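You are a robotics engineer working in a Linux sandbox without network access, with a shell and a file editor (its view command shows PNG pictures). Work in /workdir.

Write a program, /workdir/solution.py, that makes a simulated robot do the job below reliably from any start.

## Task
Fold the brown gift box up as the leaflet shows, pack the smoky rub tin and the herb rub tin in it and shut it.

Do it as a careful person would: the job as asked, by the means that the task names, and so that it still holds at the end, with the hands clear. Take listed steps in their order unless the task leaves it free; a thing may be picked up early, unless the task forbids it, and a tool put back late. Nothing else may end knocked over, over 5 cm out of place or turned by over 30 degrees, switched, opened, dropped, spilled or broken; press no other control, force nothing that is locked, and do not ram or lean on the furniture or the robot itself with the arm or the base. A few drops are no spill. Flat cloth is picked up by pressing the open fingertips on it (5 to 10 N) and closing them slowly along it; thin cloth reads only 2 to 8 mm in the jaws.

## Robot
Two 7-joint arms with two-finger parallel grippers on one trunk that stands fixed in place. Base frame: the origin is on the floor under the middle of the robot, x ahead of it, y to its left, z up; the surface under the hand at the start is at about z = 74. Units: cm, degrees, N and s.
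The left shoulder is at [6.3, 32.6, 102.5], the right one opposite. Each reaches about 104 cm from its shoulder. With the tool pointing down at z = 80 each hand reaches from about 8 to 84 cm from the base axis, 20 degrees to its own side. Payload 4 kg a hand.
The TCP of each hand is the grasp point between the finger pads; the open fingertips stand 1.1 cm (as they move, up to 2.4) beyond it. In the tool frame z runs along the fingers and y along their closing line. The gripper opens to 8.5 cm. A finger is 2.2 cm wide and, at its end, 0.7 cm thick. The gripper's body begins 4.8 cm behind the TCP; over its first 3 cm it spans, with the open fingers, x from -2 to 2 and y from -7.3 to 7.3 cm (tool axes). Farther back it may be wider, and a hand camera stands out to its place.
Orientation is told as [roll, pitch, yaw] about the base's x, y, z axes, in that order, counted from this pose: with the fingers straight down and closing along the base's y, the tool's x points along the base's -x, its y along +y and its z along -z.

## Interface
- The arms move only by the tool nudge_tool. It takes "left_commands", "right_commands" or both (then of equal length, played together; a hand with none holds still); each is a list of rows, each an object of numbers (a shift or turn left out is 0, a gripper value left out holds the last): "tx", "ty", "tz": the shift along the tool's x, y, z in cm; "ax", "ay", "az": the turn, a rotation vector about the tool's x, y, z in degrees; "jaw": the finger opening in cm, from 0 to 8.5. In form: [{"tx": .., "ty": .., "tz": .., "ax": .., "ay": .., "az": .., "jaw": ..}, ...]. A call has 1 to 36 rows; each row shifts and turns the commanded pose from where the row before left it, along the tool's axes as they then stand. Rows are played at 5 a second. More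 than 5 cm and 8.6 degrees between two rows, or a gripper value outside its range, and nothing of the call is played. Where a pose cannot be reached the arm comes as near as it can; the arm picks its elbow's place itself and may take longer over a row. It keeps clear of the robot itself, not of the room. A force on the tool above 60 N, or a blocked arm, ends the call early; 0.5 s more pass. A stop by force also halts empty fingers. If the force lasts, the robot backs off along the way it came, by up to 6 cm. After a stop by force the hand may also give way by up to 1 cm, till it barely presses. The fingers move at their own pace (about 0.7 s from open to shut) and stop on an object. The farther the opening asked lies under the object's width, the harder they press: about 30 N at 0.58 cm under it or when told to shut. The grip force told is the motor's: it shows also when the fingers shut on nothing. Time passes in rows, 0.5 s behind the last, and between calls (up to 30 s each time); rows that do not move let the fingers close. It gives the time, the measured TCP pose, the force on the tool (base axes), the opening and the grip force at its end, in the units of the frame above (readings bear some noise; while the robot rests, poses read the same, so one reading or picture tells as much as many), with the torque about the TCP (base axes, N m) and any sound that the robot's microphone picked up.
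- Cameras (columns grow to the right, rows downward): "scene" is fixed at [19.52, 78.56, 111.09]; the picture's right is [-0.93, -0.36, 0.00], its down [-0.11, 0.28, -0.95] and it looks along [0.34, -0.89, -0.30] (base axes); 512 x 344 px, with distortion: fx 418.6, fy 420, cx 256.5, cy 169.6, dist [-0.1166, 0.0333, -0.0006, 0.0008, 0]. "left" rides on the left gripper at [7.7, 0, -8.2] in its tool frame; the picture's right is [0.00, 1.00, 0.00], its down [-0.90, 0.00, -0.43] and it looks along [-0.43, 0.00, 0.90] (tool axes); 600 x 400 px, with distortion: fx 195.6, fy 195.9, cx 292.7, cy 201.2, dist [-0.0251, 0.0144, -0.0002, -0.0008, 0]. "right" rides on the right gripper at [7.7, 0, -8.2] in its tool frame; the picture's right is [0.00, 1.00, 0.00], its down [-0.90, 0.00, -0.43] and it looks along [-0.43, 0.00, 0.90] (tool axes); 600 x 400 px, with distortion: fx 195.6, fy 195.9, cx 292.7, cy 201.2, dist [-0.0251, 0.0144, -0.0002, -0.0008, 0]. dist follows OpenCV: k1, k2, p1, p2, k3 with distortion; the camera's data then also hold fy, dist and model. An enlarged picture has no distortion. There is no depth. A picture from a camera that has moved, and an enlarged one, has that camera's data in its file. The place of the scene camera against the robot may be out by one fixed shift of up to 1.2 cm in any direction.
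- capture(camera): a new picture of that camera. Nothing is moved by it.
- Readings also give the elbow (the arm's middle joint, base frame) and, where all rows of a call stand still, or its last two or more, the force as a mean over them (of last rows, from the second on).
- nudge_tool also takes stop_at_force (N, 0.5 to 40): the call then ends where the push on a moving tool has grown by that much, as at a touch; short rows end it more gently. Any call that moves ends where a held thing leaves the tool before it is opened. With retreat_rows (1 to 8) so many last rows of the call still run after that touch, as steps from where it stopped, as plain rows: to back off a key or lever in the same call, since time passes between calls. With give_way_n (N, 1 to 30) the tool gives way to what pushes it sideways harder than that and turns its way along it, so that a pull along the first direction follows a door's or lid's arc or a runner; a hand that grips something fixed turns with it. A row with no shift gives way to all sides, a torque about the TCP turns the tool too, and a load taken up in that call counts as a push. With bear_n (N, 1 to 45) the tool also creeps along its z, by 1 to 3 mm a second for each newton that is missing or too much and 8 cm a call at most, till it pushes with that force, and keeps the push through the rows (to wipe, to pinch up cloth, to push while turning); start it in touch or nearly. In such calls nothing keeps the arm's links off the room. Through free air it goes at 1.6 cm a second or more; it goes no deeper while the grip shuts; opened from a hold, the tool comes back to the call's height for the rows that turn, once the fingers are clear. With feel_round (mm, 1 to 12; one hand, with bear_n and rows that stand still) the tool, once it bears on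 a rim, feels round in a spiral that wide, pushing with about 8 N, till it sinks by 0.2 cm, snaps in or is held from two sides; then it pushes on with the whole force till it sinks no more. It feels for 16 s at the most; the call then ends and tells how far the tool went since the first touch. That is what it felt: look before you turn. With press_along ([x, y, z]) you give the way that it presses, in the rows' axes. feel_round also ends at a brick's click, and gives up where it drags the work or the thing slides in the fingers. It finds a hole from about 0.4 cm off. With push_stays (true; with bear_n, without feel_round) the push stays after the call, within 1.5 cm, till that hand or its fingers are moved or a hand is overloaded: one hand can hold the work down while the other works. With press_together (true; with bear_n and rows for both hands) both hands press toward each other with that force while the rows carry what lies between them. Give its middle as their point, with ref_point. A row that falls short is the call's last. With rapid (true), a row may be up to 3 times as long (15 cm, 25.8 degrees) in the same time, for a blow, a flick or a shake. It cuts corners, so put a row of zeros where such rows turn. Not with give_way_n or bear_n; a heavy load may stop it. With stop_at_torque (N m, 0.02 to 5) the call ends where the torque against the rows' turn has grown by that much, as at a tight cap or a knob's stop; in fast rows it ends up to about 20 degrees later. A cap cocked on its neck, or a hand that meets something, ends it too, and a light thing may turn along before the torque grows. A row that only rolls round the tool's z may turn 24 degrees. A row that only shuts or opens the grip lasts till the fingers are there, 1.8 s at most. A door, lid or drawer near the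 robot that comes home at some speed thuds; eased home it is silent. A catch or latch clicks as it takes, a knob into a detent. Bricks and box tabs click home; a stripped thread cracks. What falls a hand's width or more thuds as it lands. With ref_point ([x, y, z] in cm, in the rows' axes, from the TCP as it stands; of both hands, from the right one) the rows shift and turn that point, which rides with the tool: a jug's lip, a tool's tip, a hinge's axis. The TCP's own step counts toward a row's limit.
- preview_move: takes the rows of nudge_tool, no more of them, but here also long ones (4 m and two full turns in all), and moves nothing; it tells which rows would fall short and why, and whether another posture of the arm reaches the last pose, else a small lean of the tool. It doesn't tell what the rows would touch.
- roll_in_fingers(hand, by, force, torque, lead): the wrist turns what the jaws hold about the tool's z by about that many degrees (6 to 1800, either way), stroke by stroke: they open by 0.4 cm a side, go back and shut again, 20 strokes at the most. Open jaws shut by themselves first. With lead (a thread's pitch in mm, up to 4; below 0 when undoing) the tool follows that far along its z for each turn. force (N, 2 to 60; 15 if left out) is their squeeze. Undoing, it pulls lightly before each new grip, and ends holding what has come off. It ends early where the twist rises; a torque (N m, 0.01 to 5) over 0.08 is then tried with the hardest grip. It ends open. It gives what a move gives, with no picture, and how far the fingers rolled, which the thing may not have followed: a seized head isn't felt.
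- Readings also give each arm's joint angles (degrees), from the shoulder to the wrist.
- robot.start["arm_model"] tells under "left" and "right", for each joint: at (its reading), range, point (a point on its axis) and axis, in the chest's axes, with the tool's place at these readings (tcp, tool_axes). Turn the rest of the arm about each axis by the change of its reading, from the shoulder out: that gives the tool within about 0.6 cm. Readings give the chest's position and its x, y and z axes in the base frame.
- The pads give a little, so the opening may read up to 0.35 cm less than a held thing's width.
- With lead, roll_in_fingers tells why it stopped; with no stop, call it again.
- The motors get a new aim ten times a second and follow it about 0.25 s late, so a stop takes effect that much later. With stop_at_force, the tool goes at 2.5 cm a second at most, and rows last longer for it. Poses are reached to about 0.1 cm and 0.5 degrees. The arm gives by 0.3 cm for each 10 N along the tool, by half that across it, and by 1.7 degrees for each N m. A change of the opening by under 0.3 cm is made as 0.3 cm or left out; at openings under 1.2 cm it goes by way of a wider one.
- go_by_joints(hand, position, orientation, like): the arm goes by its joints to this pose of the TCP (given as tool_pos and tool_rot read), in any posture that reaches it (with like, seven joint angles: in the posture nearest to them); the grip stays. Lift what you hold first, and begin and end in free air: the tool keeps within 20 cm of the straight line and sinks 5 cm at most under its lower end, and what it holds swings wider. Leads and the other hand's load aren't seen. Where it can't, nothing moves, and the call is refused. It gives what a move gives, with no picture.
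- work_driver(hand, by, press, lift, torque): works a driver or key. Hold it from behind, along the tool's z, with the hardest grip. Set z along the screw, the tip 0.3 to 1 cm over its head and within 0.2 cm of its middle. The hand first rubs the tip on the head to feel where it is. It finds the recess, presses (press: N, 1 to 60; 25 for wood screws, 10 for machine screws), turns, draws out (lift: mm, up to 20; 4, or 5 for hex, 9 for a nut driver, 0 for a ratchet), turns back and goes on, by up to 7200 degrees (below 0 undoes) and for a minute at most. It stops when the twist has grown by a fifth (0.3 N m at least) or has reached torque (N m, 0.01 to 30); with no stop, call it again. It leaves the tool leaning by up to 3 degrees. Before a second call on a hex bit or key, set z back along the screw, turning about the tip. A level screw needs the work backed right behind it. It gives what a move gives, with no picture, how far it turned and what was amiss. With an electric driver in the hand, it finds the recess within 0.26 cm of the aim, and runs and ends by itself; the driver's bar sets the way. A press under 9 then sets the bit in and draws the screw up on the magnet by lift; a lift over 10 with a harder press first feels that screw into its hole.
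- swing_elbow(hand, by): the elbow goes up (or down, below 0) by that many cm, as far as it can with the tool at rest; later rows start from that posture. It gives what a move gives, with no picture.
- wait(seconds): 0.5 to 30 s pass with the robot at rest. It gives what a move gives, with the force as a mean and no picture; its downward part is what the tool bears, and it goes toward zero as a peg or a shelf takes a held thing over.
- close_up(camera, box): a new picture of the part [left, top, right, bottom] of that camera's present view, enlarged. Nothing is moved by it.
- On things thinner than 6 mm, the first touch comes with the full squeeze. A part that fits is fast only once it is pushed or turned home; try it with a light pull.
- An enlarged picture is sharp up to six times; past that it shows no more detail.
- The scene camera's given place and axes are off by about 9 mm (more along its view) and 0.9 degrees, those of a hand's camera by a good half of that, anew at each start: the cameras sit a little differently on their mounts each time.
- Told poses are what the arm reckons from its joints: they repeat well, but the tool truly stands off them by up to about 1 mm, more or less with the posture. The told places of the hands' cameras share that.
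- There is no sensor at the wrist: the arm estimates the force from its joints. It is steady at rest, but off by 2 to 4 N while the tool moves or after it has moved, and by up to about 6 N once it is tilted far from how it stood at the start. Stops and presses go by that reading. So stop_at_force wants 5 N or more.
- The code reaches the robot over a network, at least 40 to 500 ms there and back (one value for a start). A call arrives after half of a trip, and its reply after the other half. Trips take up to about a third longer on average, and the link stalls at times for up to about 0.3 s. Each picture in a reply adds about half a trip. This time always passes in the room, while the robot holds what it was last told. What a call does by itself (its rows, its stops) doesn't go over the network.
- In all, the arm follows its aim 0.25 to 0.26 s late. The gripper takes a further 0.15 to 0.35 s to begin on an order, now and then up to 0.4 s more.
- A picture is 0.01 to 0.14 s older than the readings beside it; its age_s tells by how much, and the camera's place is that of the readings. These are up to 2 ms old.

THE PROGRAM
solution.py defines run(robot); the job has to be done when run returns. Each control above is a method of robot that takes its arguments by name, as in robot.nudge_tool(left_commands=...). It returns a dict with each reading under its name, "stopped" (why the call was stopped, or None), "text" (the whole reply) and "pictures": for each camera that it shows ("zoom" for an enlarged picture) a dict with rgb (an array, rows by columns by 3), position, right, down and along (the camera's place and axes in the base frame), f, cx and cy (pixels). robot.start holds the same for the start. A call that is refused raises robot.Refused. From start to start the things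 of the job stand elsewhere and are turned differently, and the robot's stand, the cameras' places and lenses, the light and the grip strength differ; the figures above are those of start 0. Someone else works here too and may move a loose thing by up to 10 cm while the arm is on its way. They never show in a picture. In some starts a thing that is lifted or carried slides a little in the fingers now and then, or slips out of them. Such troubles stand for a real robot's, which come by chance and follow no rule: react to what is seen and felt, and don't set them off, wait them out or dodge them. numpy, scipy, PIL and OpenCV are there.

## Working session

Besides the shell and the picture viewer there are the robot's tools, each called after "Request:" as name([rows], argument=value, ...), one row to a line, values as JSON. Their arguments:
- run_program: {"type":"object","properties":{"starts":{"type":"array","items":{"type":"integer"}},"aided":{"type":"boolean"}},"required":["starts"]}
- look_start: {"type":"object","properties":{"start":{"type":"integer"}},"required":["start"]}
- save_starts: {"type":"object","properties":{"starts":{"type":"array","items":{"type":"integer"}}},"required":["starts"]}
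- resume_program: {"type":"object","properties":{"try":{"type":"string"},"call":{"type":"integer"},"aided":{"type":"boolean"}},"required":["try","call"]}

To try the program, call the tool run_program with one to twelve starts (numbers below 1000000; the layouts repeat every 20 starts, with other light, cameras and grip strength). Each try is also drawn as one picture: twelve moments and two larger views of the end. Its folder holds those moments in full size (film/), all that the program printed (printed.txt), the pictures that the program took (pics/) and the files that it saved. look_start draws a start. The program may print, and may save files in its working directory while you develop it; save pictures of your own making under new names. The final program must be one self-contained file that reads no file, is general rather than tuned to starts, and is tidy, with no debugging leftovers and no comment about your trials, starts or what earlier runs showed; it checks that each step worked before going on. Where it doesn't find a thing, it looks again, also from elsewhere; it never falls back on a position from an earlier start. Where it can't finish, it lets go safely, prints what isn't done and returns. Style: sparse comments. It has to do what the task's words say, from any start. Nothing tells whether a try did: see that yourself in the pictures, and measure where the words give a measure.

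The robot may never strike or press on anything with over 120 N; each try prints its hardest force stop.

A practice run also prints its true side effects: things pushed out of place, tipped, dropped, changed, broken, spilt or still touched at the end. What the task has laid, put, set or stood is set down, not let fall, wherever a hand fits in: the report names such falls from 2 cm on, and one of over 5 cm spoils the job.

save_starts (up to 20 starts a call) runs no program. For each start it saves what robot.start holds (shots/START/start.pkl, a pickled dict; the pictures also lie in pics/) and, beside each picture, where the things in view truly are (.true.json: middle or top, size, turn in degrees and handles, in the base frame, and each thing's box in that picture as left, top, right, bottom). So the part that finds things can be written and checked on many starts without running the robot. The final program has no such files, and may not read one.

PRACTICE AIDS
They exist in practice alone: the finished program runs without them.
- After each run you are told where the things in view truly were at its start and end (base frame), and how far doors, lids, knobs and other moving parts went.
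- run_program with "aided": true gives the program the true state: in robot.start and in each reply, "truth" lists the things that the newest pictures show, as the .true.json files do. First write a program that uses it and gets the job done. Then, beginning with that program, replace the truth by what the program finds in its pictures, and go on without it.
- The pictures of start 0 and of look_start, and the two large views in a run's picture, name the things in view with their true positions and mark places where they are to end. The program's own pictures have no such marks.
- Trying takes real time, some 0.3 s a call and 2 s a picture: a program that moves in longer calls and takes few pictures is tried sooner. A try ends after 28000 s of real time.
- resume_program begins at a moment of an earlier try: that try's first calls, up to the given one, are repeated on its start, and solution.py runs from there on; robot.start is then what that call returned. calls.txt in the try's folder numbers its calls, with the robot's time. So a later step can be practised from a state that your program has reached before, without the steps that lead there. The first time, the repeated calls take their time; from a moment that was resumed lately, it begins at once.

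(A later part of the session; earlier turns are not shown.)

```bash
cd /workdir; cat src/d_moves.py src/e_sides.py src/g_plan.py
```

```text
def along(angle, end=FRONT):
    """Up a front or back wall that is folded by this angle."""
    return np.array([0, end * cos(angle), sin(angle)])


def inward(angle, end=FRONT):
    return np.array([0, -end * sin(angle), cos(angle)])


def on_wall(x, height, angle, off=0.0, end=FRONT):
    return np.array([x, end * HALF_DEPTH, CARD / 2]) + along(angle, end) * height + inward(angle, end) * off


def lean(x=0.0, y=0.0):
    return unit([math.tan(math.radians(x)), math.tan(math.radians(y)), 1])


def touching(box, point, normal, up, camera, step, jaw=0.0, card=CARD / 2):
    """The pose in which the fingertips just touch a panel through this point."""
    pose, normal = box.pose(point, up, camera, jaw, step), unit(box.vector(normal))
    corner = np.abs(normal @ pose.R[:, :2]) @ (1.1, PAD + jaw / 2)
    return pose.but(normal * (card + corner))


class Handle(NamedTuple):
    """Where a hand clamps the front wall, which serves as the blank's handle."""
    hand: str
    camera: np.ndarray
    x: float = 0.0
    height: float = 1.8
    cant: float = 0.0

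    def pose(self, box, angle, jaw=0.0, step=SLOW):
        return box.pose(on_wall(self.x, self.height, angle), along(angle) * cos(self.cant) + X * sin(self.cant), self.camera, jaw, step)


def edge_pusher(box, handle, angle, into, z=0.0, step=CREEP):
    """The outer finger's pad against the front wall's edge."""
    pad = on_wall(handle.x, WALL, angle) + (0, into, z - CARD / 2)
    return box.pose(pad - along(-6) * 2, inward(-6), handle.camera, 4.0, step)


def anchor(box, handle, bearing, camera, z, step=FAST):
    """Shut fingers on the floor, leaning away."""
    away = np.array([sin(bearing), cos(bearing), 0])
    return touching(box, (handle.x / 5, 2.6, CARD / 2 + z), Z, Z * cos(33) + away * sin(33), np.cross(away, Z) * camera, step)


def lift_front_wall(arms, box, handle, bearing, side):
    """One hand holds the floor down; the other pushes on the flat wall's edge, so that friction lifts it, and clamps it."""
    hand, other = handle.hand, OTHER[handle.hand]
    holder = lambda z, step: anchor(box, handle, bearing, side, z, step)
    pusher = lambda *args: edge_pusher(box, handle, *args)
    arms.move({other: [holder(0.4, EASY), holder(-1.9, CREEP)], hand: [pusher(0, -1.2, 0.6, EASY), pusher(0, -1.2, -0.05)]})
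    arms.go(hand, pusher(0, 0.2, -0.2), pusher(0, 1.6, -0.2))
    arms.go(hand, *[pusher(angle, 1.6, 0, SLOW) for angle in (0, 4, 12, 20, 28, 34)], pusher(20, 0.8, 0, SLOW), pusher(0, -0.5, 0, SLOW))
    # The wall now stands a little open, so that its edge comes to lie well up the pad.
    arms.go(hand, pusher(7, 1.5, -0.65), *[pusher(angle, 1.5, -0.65, SLOW) for angle in range(15, 48, 8)])
    arms.go(hand, pusher(60, 1.2, -1.6), handle.pose(box, 84, 3.7, CREEP).but(box.vector((0, 1.7, 0.6))))
    arms.go(hand, *[handle.pose(box, 84, 0, CREEP)] * 4)
    arms.go(other, holder(1, EASY), holder(1, FAST).backed(12))


def overfold(arms, box, handle):
    """Card springs back by half, so the wall is folded far past upright."""
    arms.go(handle.hand, *[handle.pose(box, angle) for angle in range(95, 136, 8)],
            *[handle.pose(box, angle, step=EASY) for angle in range(122, 69, -13)])


def carry(arms, handle, frames):
    arms.go(handle.hand, *[handle.pose(frame, 74, step=0.9).but(Z * 0.8) for frame in frames], handle.pose(frames[-1], 70))


def over_handle(box, handle, angle):
    return handle.pose(box, max(angle, 76), 4.0)._replace(tip=box.point(on_wall(handle.x, handle.height + 1.2, angle) - Z * 1.2)).backed(6)


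def take_handle(arms, box, handle, angle):
    arms.go(handle.hand, over_handle(box, handle, angle).backed(-6, step=EASY))
    arms.go(handle.hand, *[handle.pose(box, max(angle, 76))] * 4)


def drop_handle(arms, box, handle, angle=72):
    open_jaws = handle.pose(box, angle, 3.0, EASY)
    arms.go(handle.hand, handle.pose(box, angle), open_jaws, open_jaws)
    arms.go(handle.hand, open_jaws.backed(7))


def lid_grip(box, x, wall, lid, step=SLOW, jaw=0.0, depth=1.8):
    """Jaws over the tuck and on the lid; both angles are taken from the table."""
    return box.pose(on_wall(x, WALL, wall, end=BACK) + along(lid, BACK) * (LID - depth), along(lid, BACK), -X, jaw, step)


def lid_reach(box):
    return box.pose((3, 18.6, 8.0), along(18, BACK), -X, 8.0, EASY).backed(1.4)


def clamp_flat_lid(arms, box, handle, height):
    """The handle tips the blank, so that the other hand's jaws get round the lid, which stands this far off the table."""
    hand, other = handle.hand, OTHER[handle.hand]
    reach = lid_reach(box.of(other)).but(Z * height)
    offer = lambda angle, lift: handle.pose(box, angle, step=EASY).but(Z * lift)
    arms.travel(other, reach.backed(12, step=FAST))
    arms.go(hand, offer(55, 2), offer(40, 4), offer(28, 5))
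    arms.go(other, reach)
    arms.go(other, *[reach.backed(-1.4, jaw=0.0)] * 3)
    arms.move({hand: [offer(45, 3), offer(65, 1), offer(80, 0)], other: [lid_grip(box.of(other), 3, 38, 45)]})


def clamp_raised_lid(arms, box, handle, wall, lid):
    hand, reach = OTHER[handle.hand], lid_grip(box.of(OTHER[handle.hand]), 3, wall, lid, EASY, 7.0)
    arms.travel(hand, reach.backed(11, step=FAST), 22)
    arms.go(hand, reach.backed(0.7))
    arms.go(hand, *[reach.but(jaw=0.0)] * 3)


def bear_down(arms, hand, pose):
    """Presses toward a pose with a bounded force, until the hand has sunk to it."""
    press = 0
    for _ in range(12):
        press += np.clip((38 - arms.force(hand)[2]) / 16, -0.4, 0.5)
        arms.go(hand, *[pose.but(-Z * press)] * 2)
        if arms.measured(hand).tip[2] < pose.tip[2]:
            break


def fold_back_wall(arms, box, handle, start):
    """The lid serves as the crank that folds the back wall far over. Its ears meet the side flaps and give way only slowly."""
    hand, other = handle.hand, OTHER[handle.hand]
    crank = lambda *args: lid_grip(box.of(other), 3, *args)
    arms.go(other, *[crank(wall, lid) for wall, lid in ((50, 60), (65, 75)) if wall > start], crank(80, 88))
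    arms.move({other: [crank(95, 92), crank(110, 92), crank(125, 94), crank(135, 96)], hand: [handle.pose(box, 60)]})
    arms.go(other, crank(150, 96), crank(162, 96, CREEP))
    bear_down(arms, other, crank(163, 96, CREEP))
    arms.move({other: [crank(140, 98), crank(120, 95), crank(100, 85), crank(90, 70)], hand: [handle.pose(box, 60)] * 8 + [handle.pose(box, 75)]})
    free = crank(90, 70, EASY, 3.0)
    arms.go(other, free, free)
    arms.go(other, free.backed(9))


def side_holder(hand):
    """The handle that leans away from the side at which this hand works."""
    return Handle(OTHER[hand], -X, -2.6, 2.2, -28)


def press_handle(arms, box, handle, *angles):
    arms.go(handle.hand, *[handle.pose(box, angle).but(-Z * 0.5) for angle in angles])


def fold_ear(arms, hand, box, end, last=162):
    """The back ears stand bent outward by the overfold, and their wall gives way to the push."""
    start, give = (-45, 8) if end == BACK else (0, 0)

    def finger(angle, step=EASY, gap=0.0):
        wall = 90 + give * min(0, cos(angle))
        point = on_wall(EAR_X + 3.6 * cos(angle), 1.5, wall, 3.6 * sin(angle), end)
        normal = X * sin(angle) - inward(wall, end) * cos(angle)
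        up = lean(np.interp(angle, [60, 150], [45, 30]), np.interp(angle, [0, 90, 150], [20, 0, -15] if end == BACK else [-6, 0, 5]))
        return touching(box, point + normal * gap, normal, up, turn(up, 20 * box.side) @ -Y, step)

    first, way = finger(start - 15, gap=0.8), [*range(start, last - 5, 20), last]
    arms.travel(hand, first.backed(9, step=FAST), 10)
    arms.go(hand, first)
    if not arms.go(hand, *[finger(angle, SLOW) for angle in way if angle < 70], stop_at_force=12):
        arms.go(hand, arms.aim[hand].backed(8, step=EASY))
        raise Failed(f'the {hand} ear is caught')
    arms.go(hand, *[finger(angle, SLOW) for angle in way if angle >= 70], *[finger(angle) for angle in range(last - 20, 60, -20)])
    arms.go(hand, finger(70, gap=1.0), finger(70, FAST, 1.0).backed(8))


def wedge(box, x, z, step=FAST):
    return box.pose((x, -1.0, z), lean(56, -8), -X, 0, step)


def raise_side(arms, hand, box, handle, rigid, y=-1.0):
    """The handle tips the blank so that the fingers get under the side flap, which they then lift."""
    def finger(reach, angle, tilt, roll=0, step=EASY):
        point = (SIDE_X + reach * cos(angle), y, CARD / 2 + reach * sin(angle))
        up = lean(tilt, -14)
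        return touching(box, point, (sin(angle), 0, -cos(angle)), up, turn(up, -roll) @ -X, step)

    level = handle.pose(box, 90 if rigid else 80)
    M, pivot = turn(box.vector(Y) * box.side, -11), box.point((-SIDE_X, 0, 0))
    tipped = level._replace(tip=pivot + M @ (level.tip - pivot) + Z * 0.2, R=M @ level.R)
    arms.travel(hand, wedge(box, 24, 8), 12)
    arms.move({handle.hand: [level, tipped], hand: [wedge(box, 22.5, 1.25, EASY)]})
    arms.go(hand, wedge(box, 17.8, 1.25, SLOW))
    arms.go(handle.hand, level, handle.pose(box, 90).but(-Z * 0.5))
    arms.go(hand, finger(9.2, 22, 56), finger(8.8, 40, 56), finger(6, 55, 56), finger(4.5, 72, 52), finger(4.5, 92, 45, 0, SLOW))
    arms.go(hand, finger(4.5, 88, 45, 45), finger(4.5, 88, 45, 90), finger(8.5, 91, 40, 90))


def rolling(box, angle, step=SLOW, y=-1.0):
    """One finger keeps the outer wall up while the other one holds the inner wall at this angle to it."""
    strip, reach, tilt = min(85, angle * 0.78), np.interp(angle, [90, 145], [3.4, 4.3]), np.interp(angle, [0, 90, 160], [35, 25, 0])
    hinge = np.array([SIDE_X - 0.69 * sin(strip), y, 5.66 + 0.69 * cos(strip)])
    normal, across = np.array([cos(angle), 0, sin(angle)]), np.array([cos(tilt), 0, -sin(tilt)])
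    point = hinge + reach * np.array([-sin(angle), 0, cos(angle)]) + normal * CARD / 2 + across * PAD * (across @ normal > 0)
    jaw = (SIDE_X + CARD / 2 + 0.1 - point[0]) / cos(tilt) if angle >= 90 else np.interp(angle, [0, 90], [2, 4.9])
    up = np.array([sin(tilt), 0, cos(tilt)]) * cos(14) - Y * sin(14)
    return box.pose(point + across * jaw / 2, up, np.cross(up, across), jaw, step)


def catch_side(arms, hand, box):
    """A side that has sprung back half rolled is stood up again by one finger, while the other one passes over it."""
    def jaws(x, z, step=SLOW):
        up, across = np.array([sin(48), 0, cos(48)]) * cos(14) - Y * sin(14), np.array([cos(48), 0, -sin(48)])
        return box.pose(np.array([x, -1.0, z]) - across * 2.75, up, np.cross(up, across), 5.5, step)

    arms.travel(hand, jaws(18.5, 3.4, FAST).backed(8), 14)
    arms.go(hand, jaws(18.5, 3.4, EASY), jaws(12, 3.4), jaws(SIDE_X + 0.4, 3.8))


def roll_inner_wall(arms, hand, box, start):
    arms.go(hand, rolling(box, start, EASY), *[rolling(box, angle) for angle in range(start, 91, 15)])
    arms.go(hand, *[rolling(box, angle, CREEP) for angle in range(100, 151, 10)])


def lock_inner_wall(arms, hand, box):
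    """The jaws rise as they close, which eases the tab over the floor; then they draw it down into its slot."""
    def jaws(z, jaw, step):
        return box.pose((8.0, -1.0, z), lean(0, -14), Y, jaw, step)

    near, arms.heard = rolling(box, 158, CREEP), ''
    arms.go(hand, near, near)
    arms.go(hand, jaws(2.4, 0.55, 0.2), jaws(3.3, 0.55, 0.15))
    for depth in (0.7, 0.0, -0.6):
        arms.go(hand, jaws(depth, 0.55, CREEP))
        if 'click' in arms.heard:
            break
    home = arms.width(hand) < 1.2
    arms.go(hand, jaws(1.6, 0.55, CREEP), *[jaws(1.6, 3, EASY)] * 2)
    arms.go(hand, jaws(1.6, 3, EASY).backed(8))
    return home


def at_side(hand, folds):
    return {f'{hand} {name}': angle for name, angle in folds.items()}


STANDING = {'front wall': 66, 'back wall': 88, 'lid': -27, 'left back ear': -42, 'right back ear': -42}
EARS_IN = {'back ear': 82, 'front ear': 83}
LOCKED = {'outer wall': 90, 'wall top': 79, 'inner wall': 100, 'front ear': 90, 'back ear': 90}
SPRUNG = {'outer wall': 51, 'wall top': 42, 'inner wall': 58}, {'outer wall': 48}
TRAY = {'front wall': 90, 'back wall': 90, 'lid': -27, **at_side('left', LOCKED), **at_side('right', LOCKED)}


class Plan(NamedTuple):
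    """Who lifts the front wall and how, and the places to which the blank is carried for its back wall, sides and lid."""
    handle: Handle
    bearing: float
    camera: int
    back: Frame
    sides: Frame
    closing: Frame
    closer: str
    swept: np.ndarray


def stretch(arms, hand, poses):
    """By how much these poses are too far from the shoulder or too near to it."""
    shoulder = arms.linkage[hand].forward(Linkage.EASY_POSTURE)[2][1]
    reach = np.linalg.norm([pose.tcp - pose.R[:, 2] * 31 - shoulder for pose in poses], axis=1)
    return max(0, reach.max() - 67, 31 - reach.min())


def free_frames(bench, card, frames):
    """In which frames the floor lies on the table and the card is clear of what else stands there."""
    return ((bench.at(bench.inside, placed(frames, PANELS['floor'][1])).min(1) > 1)
            & (bench.at(bench.clear, placed(frames, card.points[::3])).min(1) > 1.5))


def station(bench, card, wish, strain):
    """The free frame near the one wished for in which the arms work with ease."""
    frames = around(wish, 26, 2, 0, 1)
    frames = frames[free_frames(bench, card, frames)]
    away = np.hypot(frames[:, 0] - wish.x, (frames[:, 1] - wish.y) / 2)
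    best = math.inf, None
    for i in np.argsort(away):
        if away[i] < best[0]:
            best = min(best, (away[i] + 3 * strain(Frame(*frames[i])), Frame(*frames[i])), key=lambda one: one[0])
    return best


def route(bench, card, start, end):
    """Frames from start to end, moved aside wherever the card would sweep over something."""
    swing = wrap(end.yaw - start.yaw)
    n = math.ceil(max(abs(swing) / 8, math.dist(start[:2], end[:2]) / 2.5, 1))
    frames, aside = [start], np.zeros(2)
    for t in np.arange(1, n) / n:
        straight = Frame(start.x + (end.x - start.x) * t, start.y + (end.y - start.y) * t, start.yaw + swing * t)
        near = around(straight, 12, 1, 0, 1)
        near = near[free_frames(bench, card, near)]
        if len(near):
            shifts = near[:, :2] - straight[:2]
            aside = shifts[(np.linalg.norm(shifts, axis=1) + np.linalg.norm(shifts - aside, axis=1) / 2).argmin()]
        frames.append(Frame(straight.x + aside[0], straight.y + aside[1], straight.yaw))
    return frames + [end]


def plan_lift(arms, hand, frames):
    """How this hand takes the front wall, and how the other one leans out of its way."""
    box, own, other, plans = frames[0], arms.linkage[hand], arms.linkage[OTHER[hand]], []
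    for camera in (X, -X):
        handle = Handle(hand, camera, 2.5 * SIDE[hand])
        poses = [edge_pusher(box, handle, 0, -1.2, 3), handle.pose(box, 85, 4.0)]
        room = own.room([*poses, *[handle.pose(frame, 74) for frame in frames[::2]]])
        fingers, arm = joined(*map(hand_spheres, poses)), own.spheres(own.solve(poses[0])[0])
        for bearing, side in itertools.product(range(-90, 91, 15), (1, -1)):
            holder = anchor(box, handle, bearing, side, 0)
            gap = clearance(hand_spheres(holder), fingers)
            if gap > 0.5 and room > 3:
                q, other_room = other.solve(holder)
                arm_gap = min(clearance(other.spheres(q), joined(arm, fingers)), clearance(hand_spheres(holder), arm))
                if arm_gap > 3.5 and other_room > 3:
                    plans.append((min(room, other_room, 20) + 6 * min(gap, 3) + min(arm_gap, 16), handle, bearing, side))
    return max(plans, key=lambda one: one[0], default=(-math.inf, None, 0, 0))


def plan_parking(arms, bench, tins, swept):
    """New places for the tins that lie where the card will sweep or are awkward to reach; None if there is no room."""
    places = bench.points[::2, ::2].reshape(-1, 3)
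    places = places[(bench.at(bench.inside, places) > 4.5) & (bench.at(bench.clear, places) > 8)]
    distance = spatial.cKDTree(swept[:, :2]).query
    places, parking = places[distance(places[:, :2])[0] > 6.5], {}
    for name, place in tins.items():
        hand = tin_hand(tins, name)
        strain = lambda spot: stretch(arms, hand, [Tongs(hand).pose(spot, height) for height in (0, 13)])
        if distance(place[:2])[0] < 5.5 or strain(place) > 3:
            others = [parking.get(other, tins[other]) for other in tins if other != name]
            for near in places[np.argsort(np.linalg.norm(places - place, axis=1))]:
                if all(math.dist(near[:2], other[:2]) > 11 for other in others) and strain(near) == 0:
                    parking[name] = near
                    break
            else:
                return None
    return parking


def tin_hand(tins, name):
    return 'left' if tins[name][1] >= max(place[1] for place in tins.values()) else 'right'


def tongs_for(arms, hand, *places):
    """Upright jaws, unless the arm needs them tilted to reach these places."""
    strain = lambda tongs: max(3, stretch(arms, hand, [tongs.pose(place, height) for place in places for height in (0, 13)]))
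    return min((Tongs(hand, tilt) for tilt in (0, 12, -12, 24, -24)), key=strain)


def make_plan(arms, bench, box, tins):
    flat, standing, tray = Card({'front wall': 70}), Card(STANDING), Card(TRAY)

    def back_strain(hand, frame):
        handle, crank = Handle(hand, X, 2.5 * SIDE[hand]), frame.of(OTHER[hand])
        return (stretch(arms, hand, [handle.pose(frame, angle) for angle in (28, 135)])
                + stretch(arms, OTHER[hand], [lid_reach(crank).backed(12), lid_grip(crank, 3, 162, 98), lid_grip(crank, 3, 90, 70).backed(9)]))

    def side_strain(frame):
        return sum(stretch(arms, hand, [wedge(frame.of(hand), 24, 1), rolling(frame.of(hand), 150), over_lid(frame.of(hand), -27),
                                        side_holder(OTHER[hand]).pose(frame.of(OTHER[hand]), 76)]) for hand in HANDS)

    def lid_strain(hand, frame):
        return (stretch(arms, hand, [lid_corner(frame.of(hand), -12), tuck_grip(frame.of(hand), 58, 28), tucking(frame.of(OTHER[hand]), 67, 113)])
                + stretch(arms, OTHER[hand], [backstop(frame.of(OTHER[hand]), 0, FAST)]))

    closings = [(*station(bench, tray, Frame(46, -21 * SIDE[hand], 270 + 45 * SIDE[hand]), lambda f: lid_strain(hand, f)), hand) for hand in HANDS]
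    _, closing, closer = min(closings, key=lambda one: one[0] - SIDE[one[2]])
    plans = []
    for shift in (0, 5, 10, 15):
        side_cost, sides = station(bench, standing, Frame(48, -2 - shift, 270), side_strain)
        for hand in HANDS:
            back_cost, back = station(bench, flat, Frame(44, -4 * SIDE[hand] - shift, 270 + 78 * SIDE[hand]), lambda f: back_strain(hand, f))
            if not (back and sides and closing):
                continue
            to_back, to_sides = route(bench, flat, box, back), route(bench, standing, back, sides)
            lanes = np.concatenate([grid(low, high, 2, 0).reshape(-1, 3) for low, high in (((-37, -8), (37, 6)), ((-16, 6), (17, 17)))])
            swept = [placed(np.array(frames)[:, :3], points[::2]).reshape(-1, 3)
                     for frames, points in (([box], Card({}).points), (to_back, flat.points), (to_sides, standing.points), ([sides], lanes))]
            swept = np.concatenate(swept)
            parking = plan_parking(arms, bench, tins, swept)
            ease, handle, bearing, camera = plan_lift(arms, hand, to_back + to_sides)
            if handle and parking is not None:
                cost = side_cost + back_cost + shift / 2 + 4 * len(parking) + abs(wrap(back.yaw - box.yaw)) / 10 - ease
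                plans.append((cost, Plan(handle, bearing, camera, back, sides, closing, closer, swept)))
    if not plans:
        raise Failed('there is no room on the table to fold the box')
    return min(plans, key=lambda one: one[0])[1]
```

```bash
cd /workdir; cat src/h_job.py; cat dev/aid.py
```

```text
TINS = ('smoky', 'herb')
TRIES = 4


def lookout(hand, target, jaw, yaw=90, tilt=30, distance=39):
    """The pose in which a hand's camera sees this point clear of the fingers."""
    R = turn(Z, -SIDE[hand] * yaw) @ DOWN @ turn(Y, tilt)
    return Pose(target + R @ (distance * sin(6) - 7.7, 0, 8.2 + finger_length(jaw) - distance), R, jaw)


class Eyes:
    def __init__(self, arms):
        self.arms = arms
        self.errors = {hand: np.zeros(6) for hand in HANDS}

    def view(self, hand, reply=None):
        reply = reply or self.arms.robot.capture(camera=hand)
        return View(reply['pictures'][hand], self.errors[hand], self.arms.spheres())

    def look(self, target, yaw=90, tilt=30, apart=0):
        """Both hands' views of a point. The hand that is farther from the middle moves first."""
        arms = self.arms
        for hand in sorted(HANDS, key=lambda one: SIDE[one] * (arms.aim[one].tip[1] - target[1])):
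            arms.travel(hand, lookout(hand, target - Y * SIDE[hand] * apart, arms.aim[hand].jaw, yaw, tilt), 24, 50)
        return [self.view(hand) for hand in HANDS]

    def look_again(self, target, count):
        return self.look(target, *((90, 30, 0), (200, 0, 15), (130, 20, 5))[count % 3])


class Job:
    def __init__(self, robot):
        self.arms = Arms(robot)
        self.eyes = Eyes(self.arms)
        self.box = self.bench = self.plan = None
        self.views, self.folds, self.tins, self.locked = [], {}, {}, set()

    def survey(self):
        """Finds the flat blank. Its views from all round also tell how the cameras sit on their mounts."""
        card, errors = Card({}), list(self.eyes.errors.values())
        anywhere = lambda views: search(views, card, Frame(48, 0, 0), 27.5, 180, True)
        views = [self.eyes.view(hand, self.arms.robot.start) for hand in HANDS]
        box = anywhere(views)
        for _ in range(TRIES):
            target = np.clip(box.point((0, 5, 0)), (36, -25, 0), (58, 25, TABLE))
            views += self.eyes.look_again(target, 1) + self.eyes.look(target)
            box = anywhere(views[-2:])
            kept = [view for view in views if match([view], card, best_frame([view], card, box)) > 0.3]
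            if all(view in kept for view in views[-4:]):
                box = fit(kept, box, {}, errors=errors, reaches=(6, 4, 3, 2, 1.5))
                if match(kept, card, box) > 0.45:
                    self.box, self.views, self.bench = box, kept, Bench(kept, box)
                    return
        raise Failed('the blank is not to be seen')

    def look(self, *outcomes):
        """Finds the box anew, and the angles of the creases that a step may have changed."""
        for count in range(TRIES):
            views = self.eyes.look_again(self.box.point((0, 3, 1)), count)
            box, folds, quality = locate(views, self.box, self.folds, outcomes or [{}])
            if quality > 0.35:
                self.box, self.folds, self.views = box, folds, views
                return
        raise Failed('the box is not to be seen')

    def tin_near(self, views, name, reach):
        place = find_tin(views, name, self.tins[name][:2], (reach, reach))
        if place is not None and self.in_box(place):
            place = find_tin(views, name, place[:2], (2, 2), TABLE + CARD)
        return place

    def other_tin(self, name):
        return self.tins[TINS[1 - TINS.index(name)]]

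    def in_box(self, place):
        return bool(self.locked) and bool((np.abs(self.box.local(place)[:2]) < (SIDE_X, HALF_DEPTH)).all())

    def seek_tin(self, name):
        views = self.views
        for target in ((45, 25), (45, -35), (60, 0), (40, 0), None):
            place = find_tin(views, name)
            if place is not None:
                self.tins[name] = place
                return
            if target:
                views = self.eyes.look_again(np.array([*target, TABLE]), 1)
        raise Failed(f'the {name} rub tin is not to be seen')

    def stand_aside(self, hand, height=14):
        y = float(np.clip(self.box.y - SIDE[hand] * 34, -55, 52))
        self.arms.travel(hand, Pose(np.array([44, y, TABLE + 26]), turn(Z, -SIDE[hand] * 90) @ DOWN, self.arms.aim[hand].jaw), height, 50)

    def let_go(self):
        """Hands that are still low open and draw back; a tin is first lowered on to what is under it."""
        arms = self.arms
        for hand in HANDS:
            if holds_tin(arms, hand) and arms.reading[hand + '_grasp_force'] > 10:
                here = arms.aim[hand]
                arms.go(hand, here.but(Z * (TABLE + 0.6 - here.tip[2]), step=SLOW), stop_at_force=8)
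            if arms.aim[hand].tip[2] < TABLE + 20 and arms.width(hand) > 0.1 and arms.reading[hand + '_grasp_force'] > 10:
                free = arms.measured(hand, min(arms.width(hand) + 2, OPEN))
                arms.go(hand, free, free, free)
                arms.go(hand, free.backed(7, step=EASY))

    def see_to(self, done, step, *outcomes):
        """Takes a step and looks at its outcome, until it is done."""
        for _ in range(TRIES):
            if done():
                return
            try:
                step()
            except (Failed, self.arms.robot.Refused) as trouble:
                print(f'Trying again: {trouble}')
                self.let_go()
            self.look(*outcomes)
        if not done():
            raise Failed('it did not work in several tries')

    def pick_tin(self, name, goal):
        """Looks on the way down, as the tin may have been moved."""
        arms, hand = self.arms, tin_hand(self.tins, name)
        self.stand_aside(OTHER[hand])
        for _ in range(TRIES):
            tongs = Tongs(hand) if self.in_box(goal) else tongs_for(arms, hand, self.tins[name], goal)
            jaw, heights = (6.2, (13, 8.5)) if self.in_box(self.tins[name]) else (8, (13, 5))
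            arms.travel(hand, tongs.pose(self.tins[name], heights[0], jaw), heights[0])
            for height in heights:
                arms.go(hand, *[tongs.pose(self.tins[name], height, jaw)] * 2)
                place = self.tin_near([self.eyes.view(hand)], name, 12)
                if place is None:
                    raise Failed(f'the {name} rub tin is not where it was')
                moved, self.tins[name] = math.dist(place[:2], self.tins[name][:2]) > 1.5, place
                if moved:
                    break
            else:
                take_tin(arms, tongs, place, jaw)
                return tongs
        raise Failed(f'the {name} rub tin keeps moving')

    def move_tin(self, name, goal):
        arms, tongs = self.arms, self.pick_tin(name, goal)
        points = placed(np.array([self.box[:3]]), Card(self.folds).points)[0]
        things, start = np.array([*points[points[:, 2] < TABLE + 6], self.other_tin(name)]), self.tins[name]
        detour = round_the_lid(self.box, start) if self.in_box(goal) and not self.in_box(start) else []
        for waypoints in tin_way(tongs, [start, *detour, goal], things):
            if holds_tin(arms, tongs.hand):
                arms.go(tongs.hand, *waypoints)
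        if not holds_tin(arms, tongs.hand):
            raise Failed(f'the {name} rub tin is not in the fingers')
        self.tins[name] = goal
        set_tin(arms, tongs, goal, *((0.4, 5.7) if self.in_box(goal) else (0, 8)))

    def follow_tins(self):
        for name in TINS:
            place = self.tin_near(self.views, name, 13)
            if place is not None:
                self.tins[name] = place
            elif any(view.sees(self.tins[name][None])[0] for view in self.views):
                self.seek_tin(name)

    def parking(self):
        self.follow_tins()
        return plan_parking(self.arms, self.bench, self.tins, self.plan.swept) or {}

    def park_tin(self):
        self.move_tin(*next(iter(self.parking().items())))

    def clear_table(self):
        self.see_to(lambda: not self.parking(), self.park_tin)

    def hold(self, handle):
        angle = self.folds['front wall']
        self.arms.travel(handle.hand, over_handle(self.box, handle, angle), 24)
        take_handle(self.arms, self.box, handle, angle)
        self.check_grip(handle.hand)

    def check_grip(self, hand):
        if not 0.1 < self.arms.width(hand) < 0.7:
            raise Failed(f'the card is not in the {hand} hand')

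    def lift_front(self):
        arms, first = self.arms, self.box
        self.plan = make_plan(arms, self.bench, first, self.tins)
        self.clear_table()
        box, (handle, bearing, camera) = self.box, self.plan[:3]
        for hand in HANDS:
            self.stand_aside(hand)
        arms.travel(OTHER[handle.hand], anchor(box, handle, bearing, camera, 3))
        arms.travel(handle.hand, edge_pusher(box, handle, 0, -1.2, 3, FAST))
        views, card = [self.eyes.view(hand) for hand in HANDS], Card(self.folds)
        near = best_frame(views, card, box)
        if match(views, card, near) < 0.3 or not close(near, box, 0.8, 3) or not close(first, box, 2, 5):
            raise Failed('the blank has been moved')
        lift_front_wall(arms, box, handle, bearing, camera)
        self.check_grip(handle.hand)
        self.folds['front wall'] = 70
        self.stand_aside(OTHER[handle.hand])

    def carry_to(self, goal):
        """The hand has the front wall."""
        handle = self.plan.handle
        carry(self.arms, handle, route(self.bench, Card(self.folds), self.box, goal))
        self.check_grip(handle.hand)
        self.box = goal

    def fold_front(self):
        if self.folds.get('front wall', 0) < 35:
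            self.lift_front()
        else:
            self.stand_aside(OTHER[self.plan.handle.hand])
            self.hold(self.plan.handle)
        self.carry_to(self.plan.back)
        overfold(self.arms, self.box, self.plan.handle)
        drop_handle(self.arms, self.box, self.plan.handle)

    def shift(self, goal):
        self.stand_aside(OTHER[self.plan.handle.hand])
        self.hold(self.plan.handle)
        self.carry_to(goal)
        drop_handle(self.arms, self.box, self.plan.handle)

    def bring(self, goal, step):
        self.see_to(lambda: close(self.box, goal, 3, 8), lambda: step(goal))

    def fold_back(self):
        arms, handle = self.arms, self.plan.handle
        self.bring(self.plan.back, self.shift)
        self.stand_aside(OTHER[handle.hand])
        self.hold(handle)
        wall = self.folds.get('back wall', 0)
        lid = wall + self.folds.get('lid', 0)
        height = lid_grip(self.box, 0, wall, lid).tip[2] - TABLE
        if height < 5:
            clamp_flat_lid(arms, self.box, handle, height)
        else:
            clamp_raised_lid(arms, self.box, handle, wall, lid)
        for hand in HANDS:
            self.check_grip(hand)
        fold_back_wall(arms, self.box, handle, wall)
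        drop_handle(arms, self.box, handle)

    def hold_down(self, hand):
        """The other hand holds the front wall upright and the floor down, so that this one can work at its side."""
        box, handle, angle = self.box.of(hand), side_holder(hand), self.folds['front wall']
        self.arms.travel(handle.hand, over_handle(box, handle, angle), 24)
        take_handle(self.arms, box, handle, angle)
        self.check_grip(handle.hand)
        press_handle(self.arms, box, handle, 90)
        return box, handle

    def ears_out(self, hand):
        return [end for end, name in ((BACK, 'back'), (FRONT, 'front')) if self.folds.get(f'{hand} {name} ear', 0) < 60]

    def fold_ears(self, hand):
        box, handle = self.hold_down(hand)
        # A back wall that leans in jams its ear on the side flap. Till an ear props it up, the holding hand leans on it.
        unpropped = all(len(self.ears_out(one)) == 2 for one in HANDS)
        for end in self.ears_out(hand):
            press_handle(self.arms, box, handle, *((100, 112, 123) if unpropped and end == BACK else (90,)))
            fold_ear(self.arms, hand, box, end)
        drop_handle(self.arms, box, handle, 76)

    def fold_side(self, hand):
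        box, handle = self.hold_down(hand)
        half_rolled = self.folds.get(f'{hand} wall top', 0) + self.folds.get(f'{hand} inner wall', 0) > 45
        if half_rolled:
            catch_side(self.arms, hand, box)
        else:
            raise_side(self.arms, hand, box, handle, bool(self.locked))
        roll_inner_wall(self.arms, hand, box, 90 if half_rolled else 0)
        if lock_inner_wall(self.arms, hand, box):
            self.locked.add(hand)
        drop_handle(self.arms, box, handle, 88)

    def tin_spot(self, name):
        """Where a tin belongs: at the end of the box that the other one leaves free."""
        other = self.other_tin(name)
        side = -np.sign(self.box.local(other)[0]) if self.in_box(other) else SIDE[tin_hand(self.tins, name)]
        return self.box.point((2.9 * side, 0.2, 0))

    def packed(self, name):
        self.follow_tins()
        return self.in_box(self.tins[name]) and self.box.local(self.tins[name])[0] * np.sign(self.box.local(self.tin_spot(name))[0]) > 2.4

    def pack(self, name):
        self.move_tin(name, self.tin_spot(name))

    def lid_angle(self):
        return self.folds['lid'] + 1.6 * (self.folds['back wall'] - 90)

    def hold_lid(self, hand):
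        self.arms.travel(hand, over_lid(self.box.of(hand), self.lid_angle()), 26)
        take_lid(self.arms, hand, self.box, self.lid_angle())
        self.check_grip(hand)

    def bend_wing(self, hand):
        self.hold_lid(OTHER[hand])
        fold_wing(self.arms, hand, self.box)
        drop_lid(self.arms, OTHER[hand], self.box, -18)

    def shift_by_lid(self, goal):
        hand = self.plan.closer
        self.stand_aside(OTHER[hand])
        self.hold_lid(hand)
        carry_by_lid(self.arms, hand, route(self.bench, Card(self.folds), self.box, goal))
        self.check_grip(hand)
        self.box = goal
        drop_lid_upward(self.arms, hand, goal)

    def fold_tuck(self):
        hand = self.plan.closer
        self.stand_aside(OTHER[hand])
        self.arms.travel(hand, over_tuck(self.box.of(hand), self.lid_angle()), 26)
        take_tuck(self.arms, hand, self.box, self.lid_angle())
        self.check_grip(hand)
        bend_tuck(self.arms, hand, self.box)

    def shut(self):
        self.stand_aside(self.plan.closer)
        tuck_in(self.arms, self.plan.closer, self.box)

    def steps(self):
        """Does the job, and names each part of it before it begins."""
        folded = lambda name, least: lambda: self.folds.get(name, 0) >= least
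        yield 'finding the blank and the tins'
        self.survey()
        for name in TINS:
            self.seek_tin(name)
        yield 'folding the front wall'
        self.see_to(folded('front wall', 55), self.fold_front, {'front wall': 66})
        yield 'folding the back wall'
        self.see_to(folded('back wall', 83), self.fold_back, STANDING)
        self.clear_table()
        self.bring(self.plan.sides, self.shift)
        for hand in HANDS:
            yield f'folding the {hand} ears'
            self.see_to(lambda: not self.ears_out(hand), lambda: self.fold_ears(hand), at_side(hand, EARS_IN))
        for hand in HANDS[::-1]:
            yield f'locking the {hand} side wall'
            self.see_to(folded(f'{hand} outer wall', 82), lambda: self.fold_side(hand),
                        {**at_side(hand, LOCKED), 'front wall': 86, 'back wall': 89}, *[at_side(hand, sprung) for sprung in SPRUNG])
        for name in TINS:
            yield f'packing the {name} rub tin'
            self.see_to(lambda: self.packed(name), lambda: self.pack(name))
        for hand in (self.plan.closer, OTHER[self.plan.closer]):
            yield f'folding the {hand} wing'
            self.see_to(folded(f'{hand} wing', 76), lambda: self.bend_wing(hand), {'lid': -24, f'{hand} wing': 87})
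        yield 'bending the tuck'
        self.bring(self.plan.closing, self.shift_by_lid)
        self.see_to(folded('tuck', 35), self.fold_tuck, {'lid': 25, 'tuck': 51})
        yield 'shutting the lid'
        self.see_to(folded('lid', 84), self.shut, {'lid': 90, 'tuck': 88})


def run(robot):
    job, part = Job(robot), None
    try:
        for part in job.steps():
            pass
    except (Failed, robot.Refused) as trouble:
        print(f'Not done, from {part} on: {trouble}')
        job.let_go()
        for hand in HANDS:
            job.arms.rise(hand, 24)

# ---------------- dev helpers
import builtins, time as _time
_log = None
def log(*a):
    global _log
    if LOCAL: builtins.print(*a); return
    if _log is None: _log = open('log.txt', 'w')
    builtins.print(*a, file=_log); _log.flush()
LOCAL = globals().get('LOCAL', False)
TRUTH = {}
def _take(rep):
    for t in rep.get('truth', []): TRUTH[t['name'].replace('brown gift box ', '')] = t
_note = Arms.note
def _note2(self, reply):
    _note(self, reply); _take(reply)
    if not LOCAL and 'click' in reply['text']: log('  TEXT', [l for l in reply['text'].split('\n') if 'click' in l])
    if reply['stopped']: log('  STOP', reply['stopped'][:90])
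    if not LOCAL:
        for k in reply:
            if k not in self.robot.start and k != 'truth' and 'stop' not in k and 'joints allow' not in k and 'mean force' not in k: log('  KEY', k, reply[k])
Arms.note = _note2
def true_frame():
    b = TRUTH['brown gift box']; return Frame(b['centre'][0], b['centre'][1], b['yaw'])
_shown = {}
def _new(key, v, tol):
    if key in _shown and np.abs(np.subtract(v, _shown[key])).max() < tol: return False
    _shown[key] = v; return True
def angles(full=False):
    if 'brown gift box' not in TRUTH: return ''
    b = TRUTH['brown gift box']
    if full: _shown.clear()
    for n, t in TRUTH.items():
        if 'now' in t: _shown.setdefault(n, 0)
    out = [f"{''.join(w[0] for w in n.split()).upper()}={t['now']:.0f}" for n, t in TRUTH.items() if 'now' in t and _new(n, t['now'], 1.8)]
    if _new('box', [*b['centre'], b['yaw'] / 5, b['tilt'] / 5], 0.25): out.append(f"box({b['centre'][0]:.1f},{b['centre'][1]:.1f},{b['centre'][2] - 74.15:.1f}) {b['yaw']:.0f} t{b['tilt']}")
    return ' '.join(out)
def say(arms, tag, *views, **kw):
    L = arms.reading
    if not LOCAL: _take(arms.robot.start) if not TRUTH else 0
    out = []
    for h in HANDS:
        e = np.linalg.norm(arms.measured(h, arms.aim[h].jaw).tip - arms.aim[h].tip); F = arms.force(h); q = np.array(L[h + '_joint angles']); lim = arms.linkage[h].limits
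        s = [f"F{','.join(str(round(v)) for v in F)}"] * bool(_new(h + 'F', F, 5)) + [f'w{arms.width(h):.2f}'] * bool(not (LOCAL and arms.aim[h].jaw == 0 and arms.reading[h + '_grasp_force'] < 29) and _new(h + 'w', arms.width(h), .1)) + [f'e{e:.1f}'] * bool(e > .6)
        s += [f'q{j + 1}={q[j]:.0f}' for j in range(7) if min(q[j] - lim[j, 0], lim[j, 1] - q[j]) < 10] + [f'q{np.round(q).astype(int)}'] * JOINTS
        if s: out.append(h[0].upper() + ':' + ' '.join(s))
    if 'bear' in tag or 'fold_back' in tag: out.append(str([np.round(true_frame().local(arms.measured(h).tip), 2).tolist() + [round(arms.force(h)[2])] for h in HANDS if arms.aim[h].tip[2] > TABLE + 6]))
    log(f"{''.join(w[:4] for w in tag.rstrip('0123456789').split('_')) + tag[len(tag.rstrip('0123456789')):]} {L['t']:.0f}s", angles(), *out, arms.heard, *(['|', arms.robot.hits()] if LOCAL else []))
    arms.heard = arms.heard if 'lock' in tag else ''
    if LOCAL:
        if views and SNAP: arms.robot.snap(tag, views, **kw)
    elif views and PICS: zoom(arms, kw.get('at', (0, 0, 4)), kw.get('half', 13))
JOINTS = False; SNAP = True; PICS = True
def zoom(arms, at, half, cam='scene'):
    c = arms.robot.start['pictures'].get(cam) if cam == 'scene' else None
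    if c is None:
        c = arms.robot.capture(camera=cam)['pictures'][cam]
        if cam == 'scene': arms.robot.start['pictures'][cam] = c
    d = true_frame().point(at) - c['position']; z = d @ c['along']
    u = c['cx'] + c['f'] * (d @ c['right']) / z; v = c['cy'] + c['f'] * (d @ c['down']) / z; k = c['f'] * half / z
    H, W = c['rgb'].shape[:2]
    _take(arms.robot.close_up(camera=cam, box=[max(0, u - k * 1.5), max(0, v - k), min(W, u + k * 1.5), min(H, v + k)]))

import sys as _sys
VIEW = {}
QUIET = ('travel', 'rise', 'swing', 'move_tin', 'pick_tin')
_move = Arms.move
def _move2(self, paths, **k):
    f = _sys._getframe(1)
    if f.f_code.co_name == 'go': f = f.f_back
    name = f.f_code.co_name; n = _move2.count[name] = _move2.count.get(name, 0) + 1 if _move2.last == name else 1
    if name not in QUIET: _move2.last = name
    try: return _move(self, paths, **k)
    finally:
        if not LOCAL:
            with open('aims.txt', 'a') as out: out.write(repr((self.reading['t'], {h: [np.round(self.aim[h].tip, 4).tolist(), np.round(self.aim[h].R, 6).tolist(), float(self.aim[h].jaw)] for h in HANDS})) + '\n')
        if name not in QUIET:
            tag = f'{name}{n}'; v = VIEW.get(tag) or VIEW.get(name) or ((), {})
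            say(self, tag, *v[0], **v[1])
_move2.count = {}; _move2.last = None
Arms.move = _move2
def tin_at(n): return np.array(TRUTH[n + ' rub tin']['centre'])
import pickle as _pickle
def true_folds(): return {n.replace('tuck flap', 'tuck').replace('lid wing', 'wing'): t['now'] for n, t in TRUTH.items() if 'now' in t}
def short(n): return ''.join(w[0] for w in n.split()).upper()
def record(kind, **data):
    if not LOCAL:
        with open('rec.pk', 'ab') as out: _pickle.dump((kind, data), out)
def key(views): return [tuple(np.round(v.told_place, 2)) for v in views]
OVERRIDE = False
_view = Eyes.view
def _view2(self, hand, reply=None):
    reply = reply or self.arms.robot.capture(camera=hand); _take(reply); v = _view(self, hand, reply)
    record('view', key=key([v])[0], hand=hand, spheres=v.spheres, t=self.arms.reading['t'], truth=dict(TRUTH), error=v.error.copy(), fresh=[t['name'] for t in reply.get('truth', [])])
    return v
Eyes.view = _view2
def state(job):
    p = job.plan
    return dict(t=job.arms.reading['t'], box=tuple(job.box), folds=job.folds, tins=job.tins, locked=job.locked, errors=job.eyes.errors,
                plan=p and (tuple(p.handle), p.bearing, p.camera, tuple(p.back), tuple(p.sides), tuple(p.closing), p.closer, p.swept[::7].astype(np.float16)),
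                bench=(job.bench.inside.astype(np.float16), job.bench.clear.astype(np.float16)), aim={h: tuple(job.arms.aim[h]) for h in HANDS})
def compare(job, tag, names=()):
    if 'brown gift box' not in TRUTH: return log(tag, f"{job.arms.reading['t']:.0f}s", np.round(job.box[:3], 1), *[f'{short(n)}={job.folds[n]:.0f}' for n in names])
    T, F = true_frame(), true_folds(); d = T.local(job.box.point((0, 0, 0)))
    wrong = [n for n in F if abs(job.folds.get(n, 0) - F[n]) > 7]
    bad = max(abs(d[0]), abs(d[1])) > 0.35 or abs(wrap(job.box.yaw - T.yaw)) > 2 or any(n in names for n in wrong)
    log(f"== {tag} {job.arms.reading['t']:.0f}s err {d[0]:.2f} {d[1]:.2f} {wrap(job.box.yaw - T.yaw):.1f}", *[f'{short(n)}={job.folds.get(n, 0):.0f}/{F[n]:.0f}' for n in wrong], 'BAD' * bool(bad))
    if OVERRIDE and bad: job.box = T; job.folds = {**job.folds, **F}
_look = Job.look
def _look2(self, *outcomes):
    expected = outcomes[0] if outcomes else {}
    try: _look(self, *outcomes)
    except Failed:
        if not OVERRIDE: raise
        log('LOOK FAILED'); self.box = true_frame(); self.folds = {**self.folds, **true_folds()}
    compare(self, f'look q{_locate2.q:.2f} {_locate2.t:.0f}cpu', expected); record('state', **state(self))
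Job.look = _look2
_locate = locate
def _locate2(views, box, before, expected):
    t = _time.process_time(); out = _locate(views, box, before, expected); _locate2.q, _locate2.t = out[2], _time.process_time() - t
    record('locate', views=key(views), box=tuple(box), before=dict(before), expected=list(expected), out=(tuple(out[0]), dict(out[1]), out[2]))
    return out
_locate2.q = _locate2.t = 0
locate = _locate2
_survey = Job.survey
def _survey2(self):
    _take(self.arms.robot.start); _survey(self); compare(self, f'survey {len(self.views)}'); log('   errors', *[np.round(e, 2) for e in self.eyes.errors.values()])
Job.survey = _survey2
_plan = make_plan
def make_plan(*a):
    p = _plan(*a); log('   plan', p.handle.hand, int(p.handle.camera[0]), p.bearing, p.camera, *[np.round(f[:3]).astype(int) for f in p[3:6]], p.closer); return p
_find = find_tin
def find_tin(views, name, *a):
    p = _find(views, name, *a)
    if name + ' rub tin' in TRUTH:
        d = None if p is None else np.round(p[:2] - tin_at(name)[:2], 1)
        if p is None or np.abs(d).max() > 0.25: log('   tin', name, len(views), d, np.round(tin_at(name), 1))
    return p
if not LOCAL:
    def print(*a): log('PRINT', *a); builtins.print(*a)
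_run = run
def run(robot):
    try: _run(robot)
    except Exception:
        import traceback; log(traceback.format_exc())
    if TRUTH: log('END', angles(True))
def load_state(job, s):
    job.box, job.folds, job.tins, job.locked = Frame(*s['box']), dict(s['folds']), dict(s['tins']), set(s['locked'])
    for h in HANDS:
        job.eyes.errors[h][:] = s['errors'][h]; job.arms.aim[h] = job.arms.wanted[h] = Pose(*s['aim'][h])
    p = s['plan']; job.plan = p and Plan(Handle(*p[0]), p[1], p[2], *[Frame(*f) for f in p[3:6]], p[6], p[7].astype(float))
    job.bench = Bench.__new__(Bench); job.bench.points = grid(Bench.LOW, Bench.HIGH, Bench.STEP, TABLE); job.bench.inside, job.bench.clear = (a.astype(float) for a in s['bench'])
def go_on(job):
    """Runs the steps from a loaded state on."""
    job.survey = lambda: None; seek = job.seek_tin; job.seek_tin = lambda n: None
    if job.locked or job.folds.get('left front ear', 0) > 30:
        bring = job.bring; job.clear_table = lambda: None; job.bring = lambda g, s: bring(g, s) if g is job.plan.closing else None
    if job.folds.get('tuck', 0) > 30: job.packed = lambda n: True
    try:
        for part in job.steps():
            if 'front wall' in part: job.seek_tin = seek; job.views = job.views or [job.eyes.view(h) for h in HANDS]
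    except Failed as e: log('NOT DONE', part, e)
    if TRUTH: log('END', angles(True))
_swing = Arms.swing
def _swing2(self, hand, pose, posture):
    q = np.round(self.reading[hand + '_joint angles']).astype(int); ok = _swing(self, hand, pose, posture)
    log('   swing', hand, ok, q, np.round(posture).astype(int), _sys._getframe(2).f_code.co_name); return ok
Arms.swing = _swing2
```

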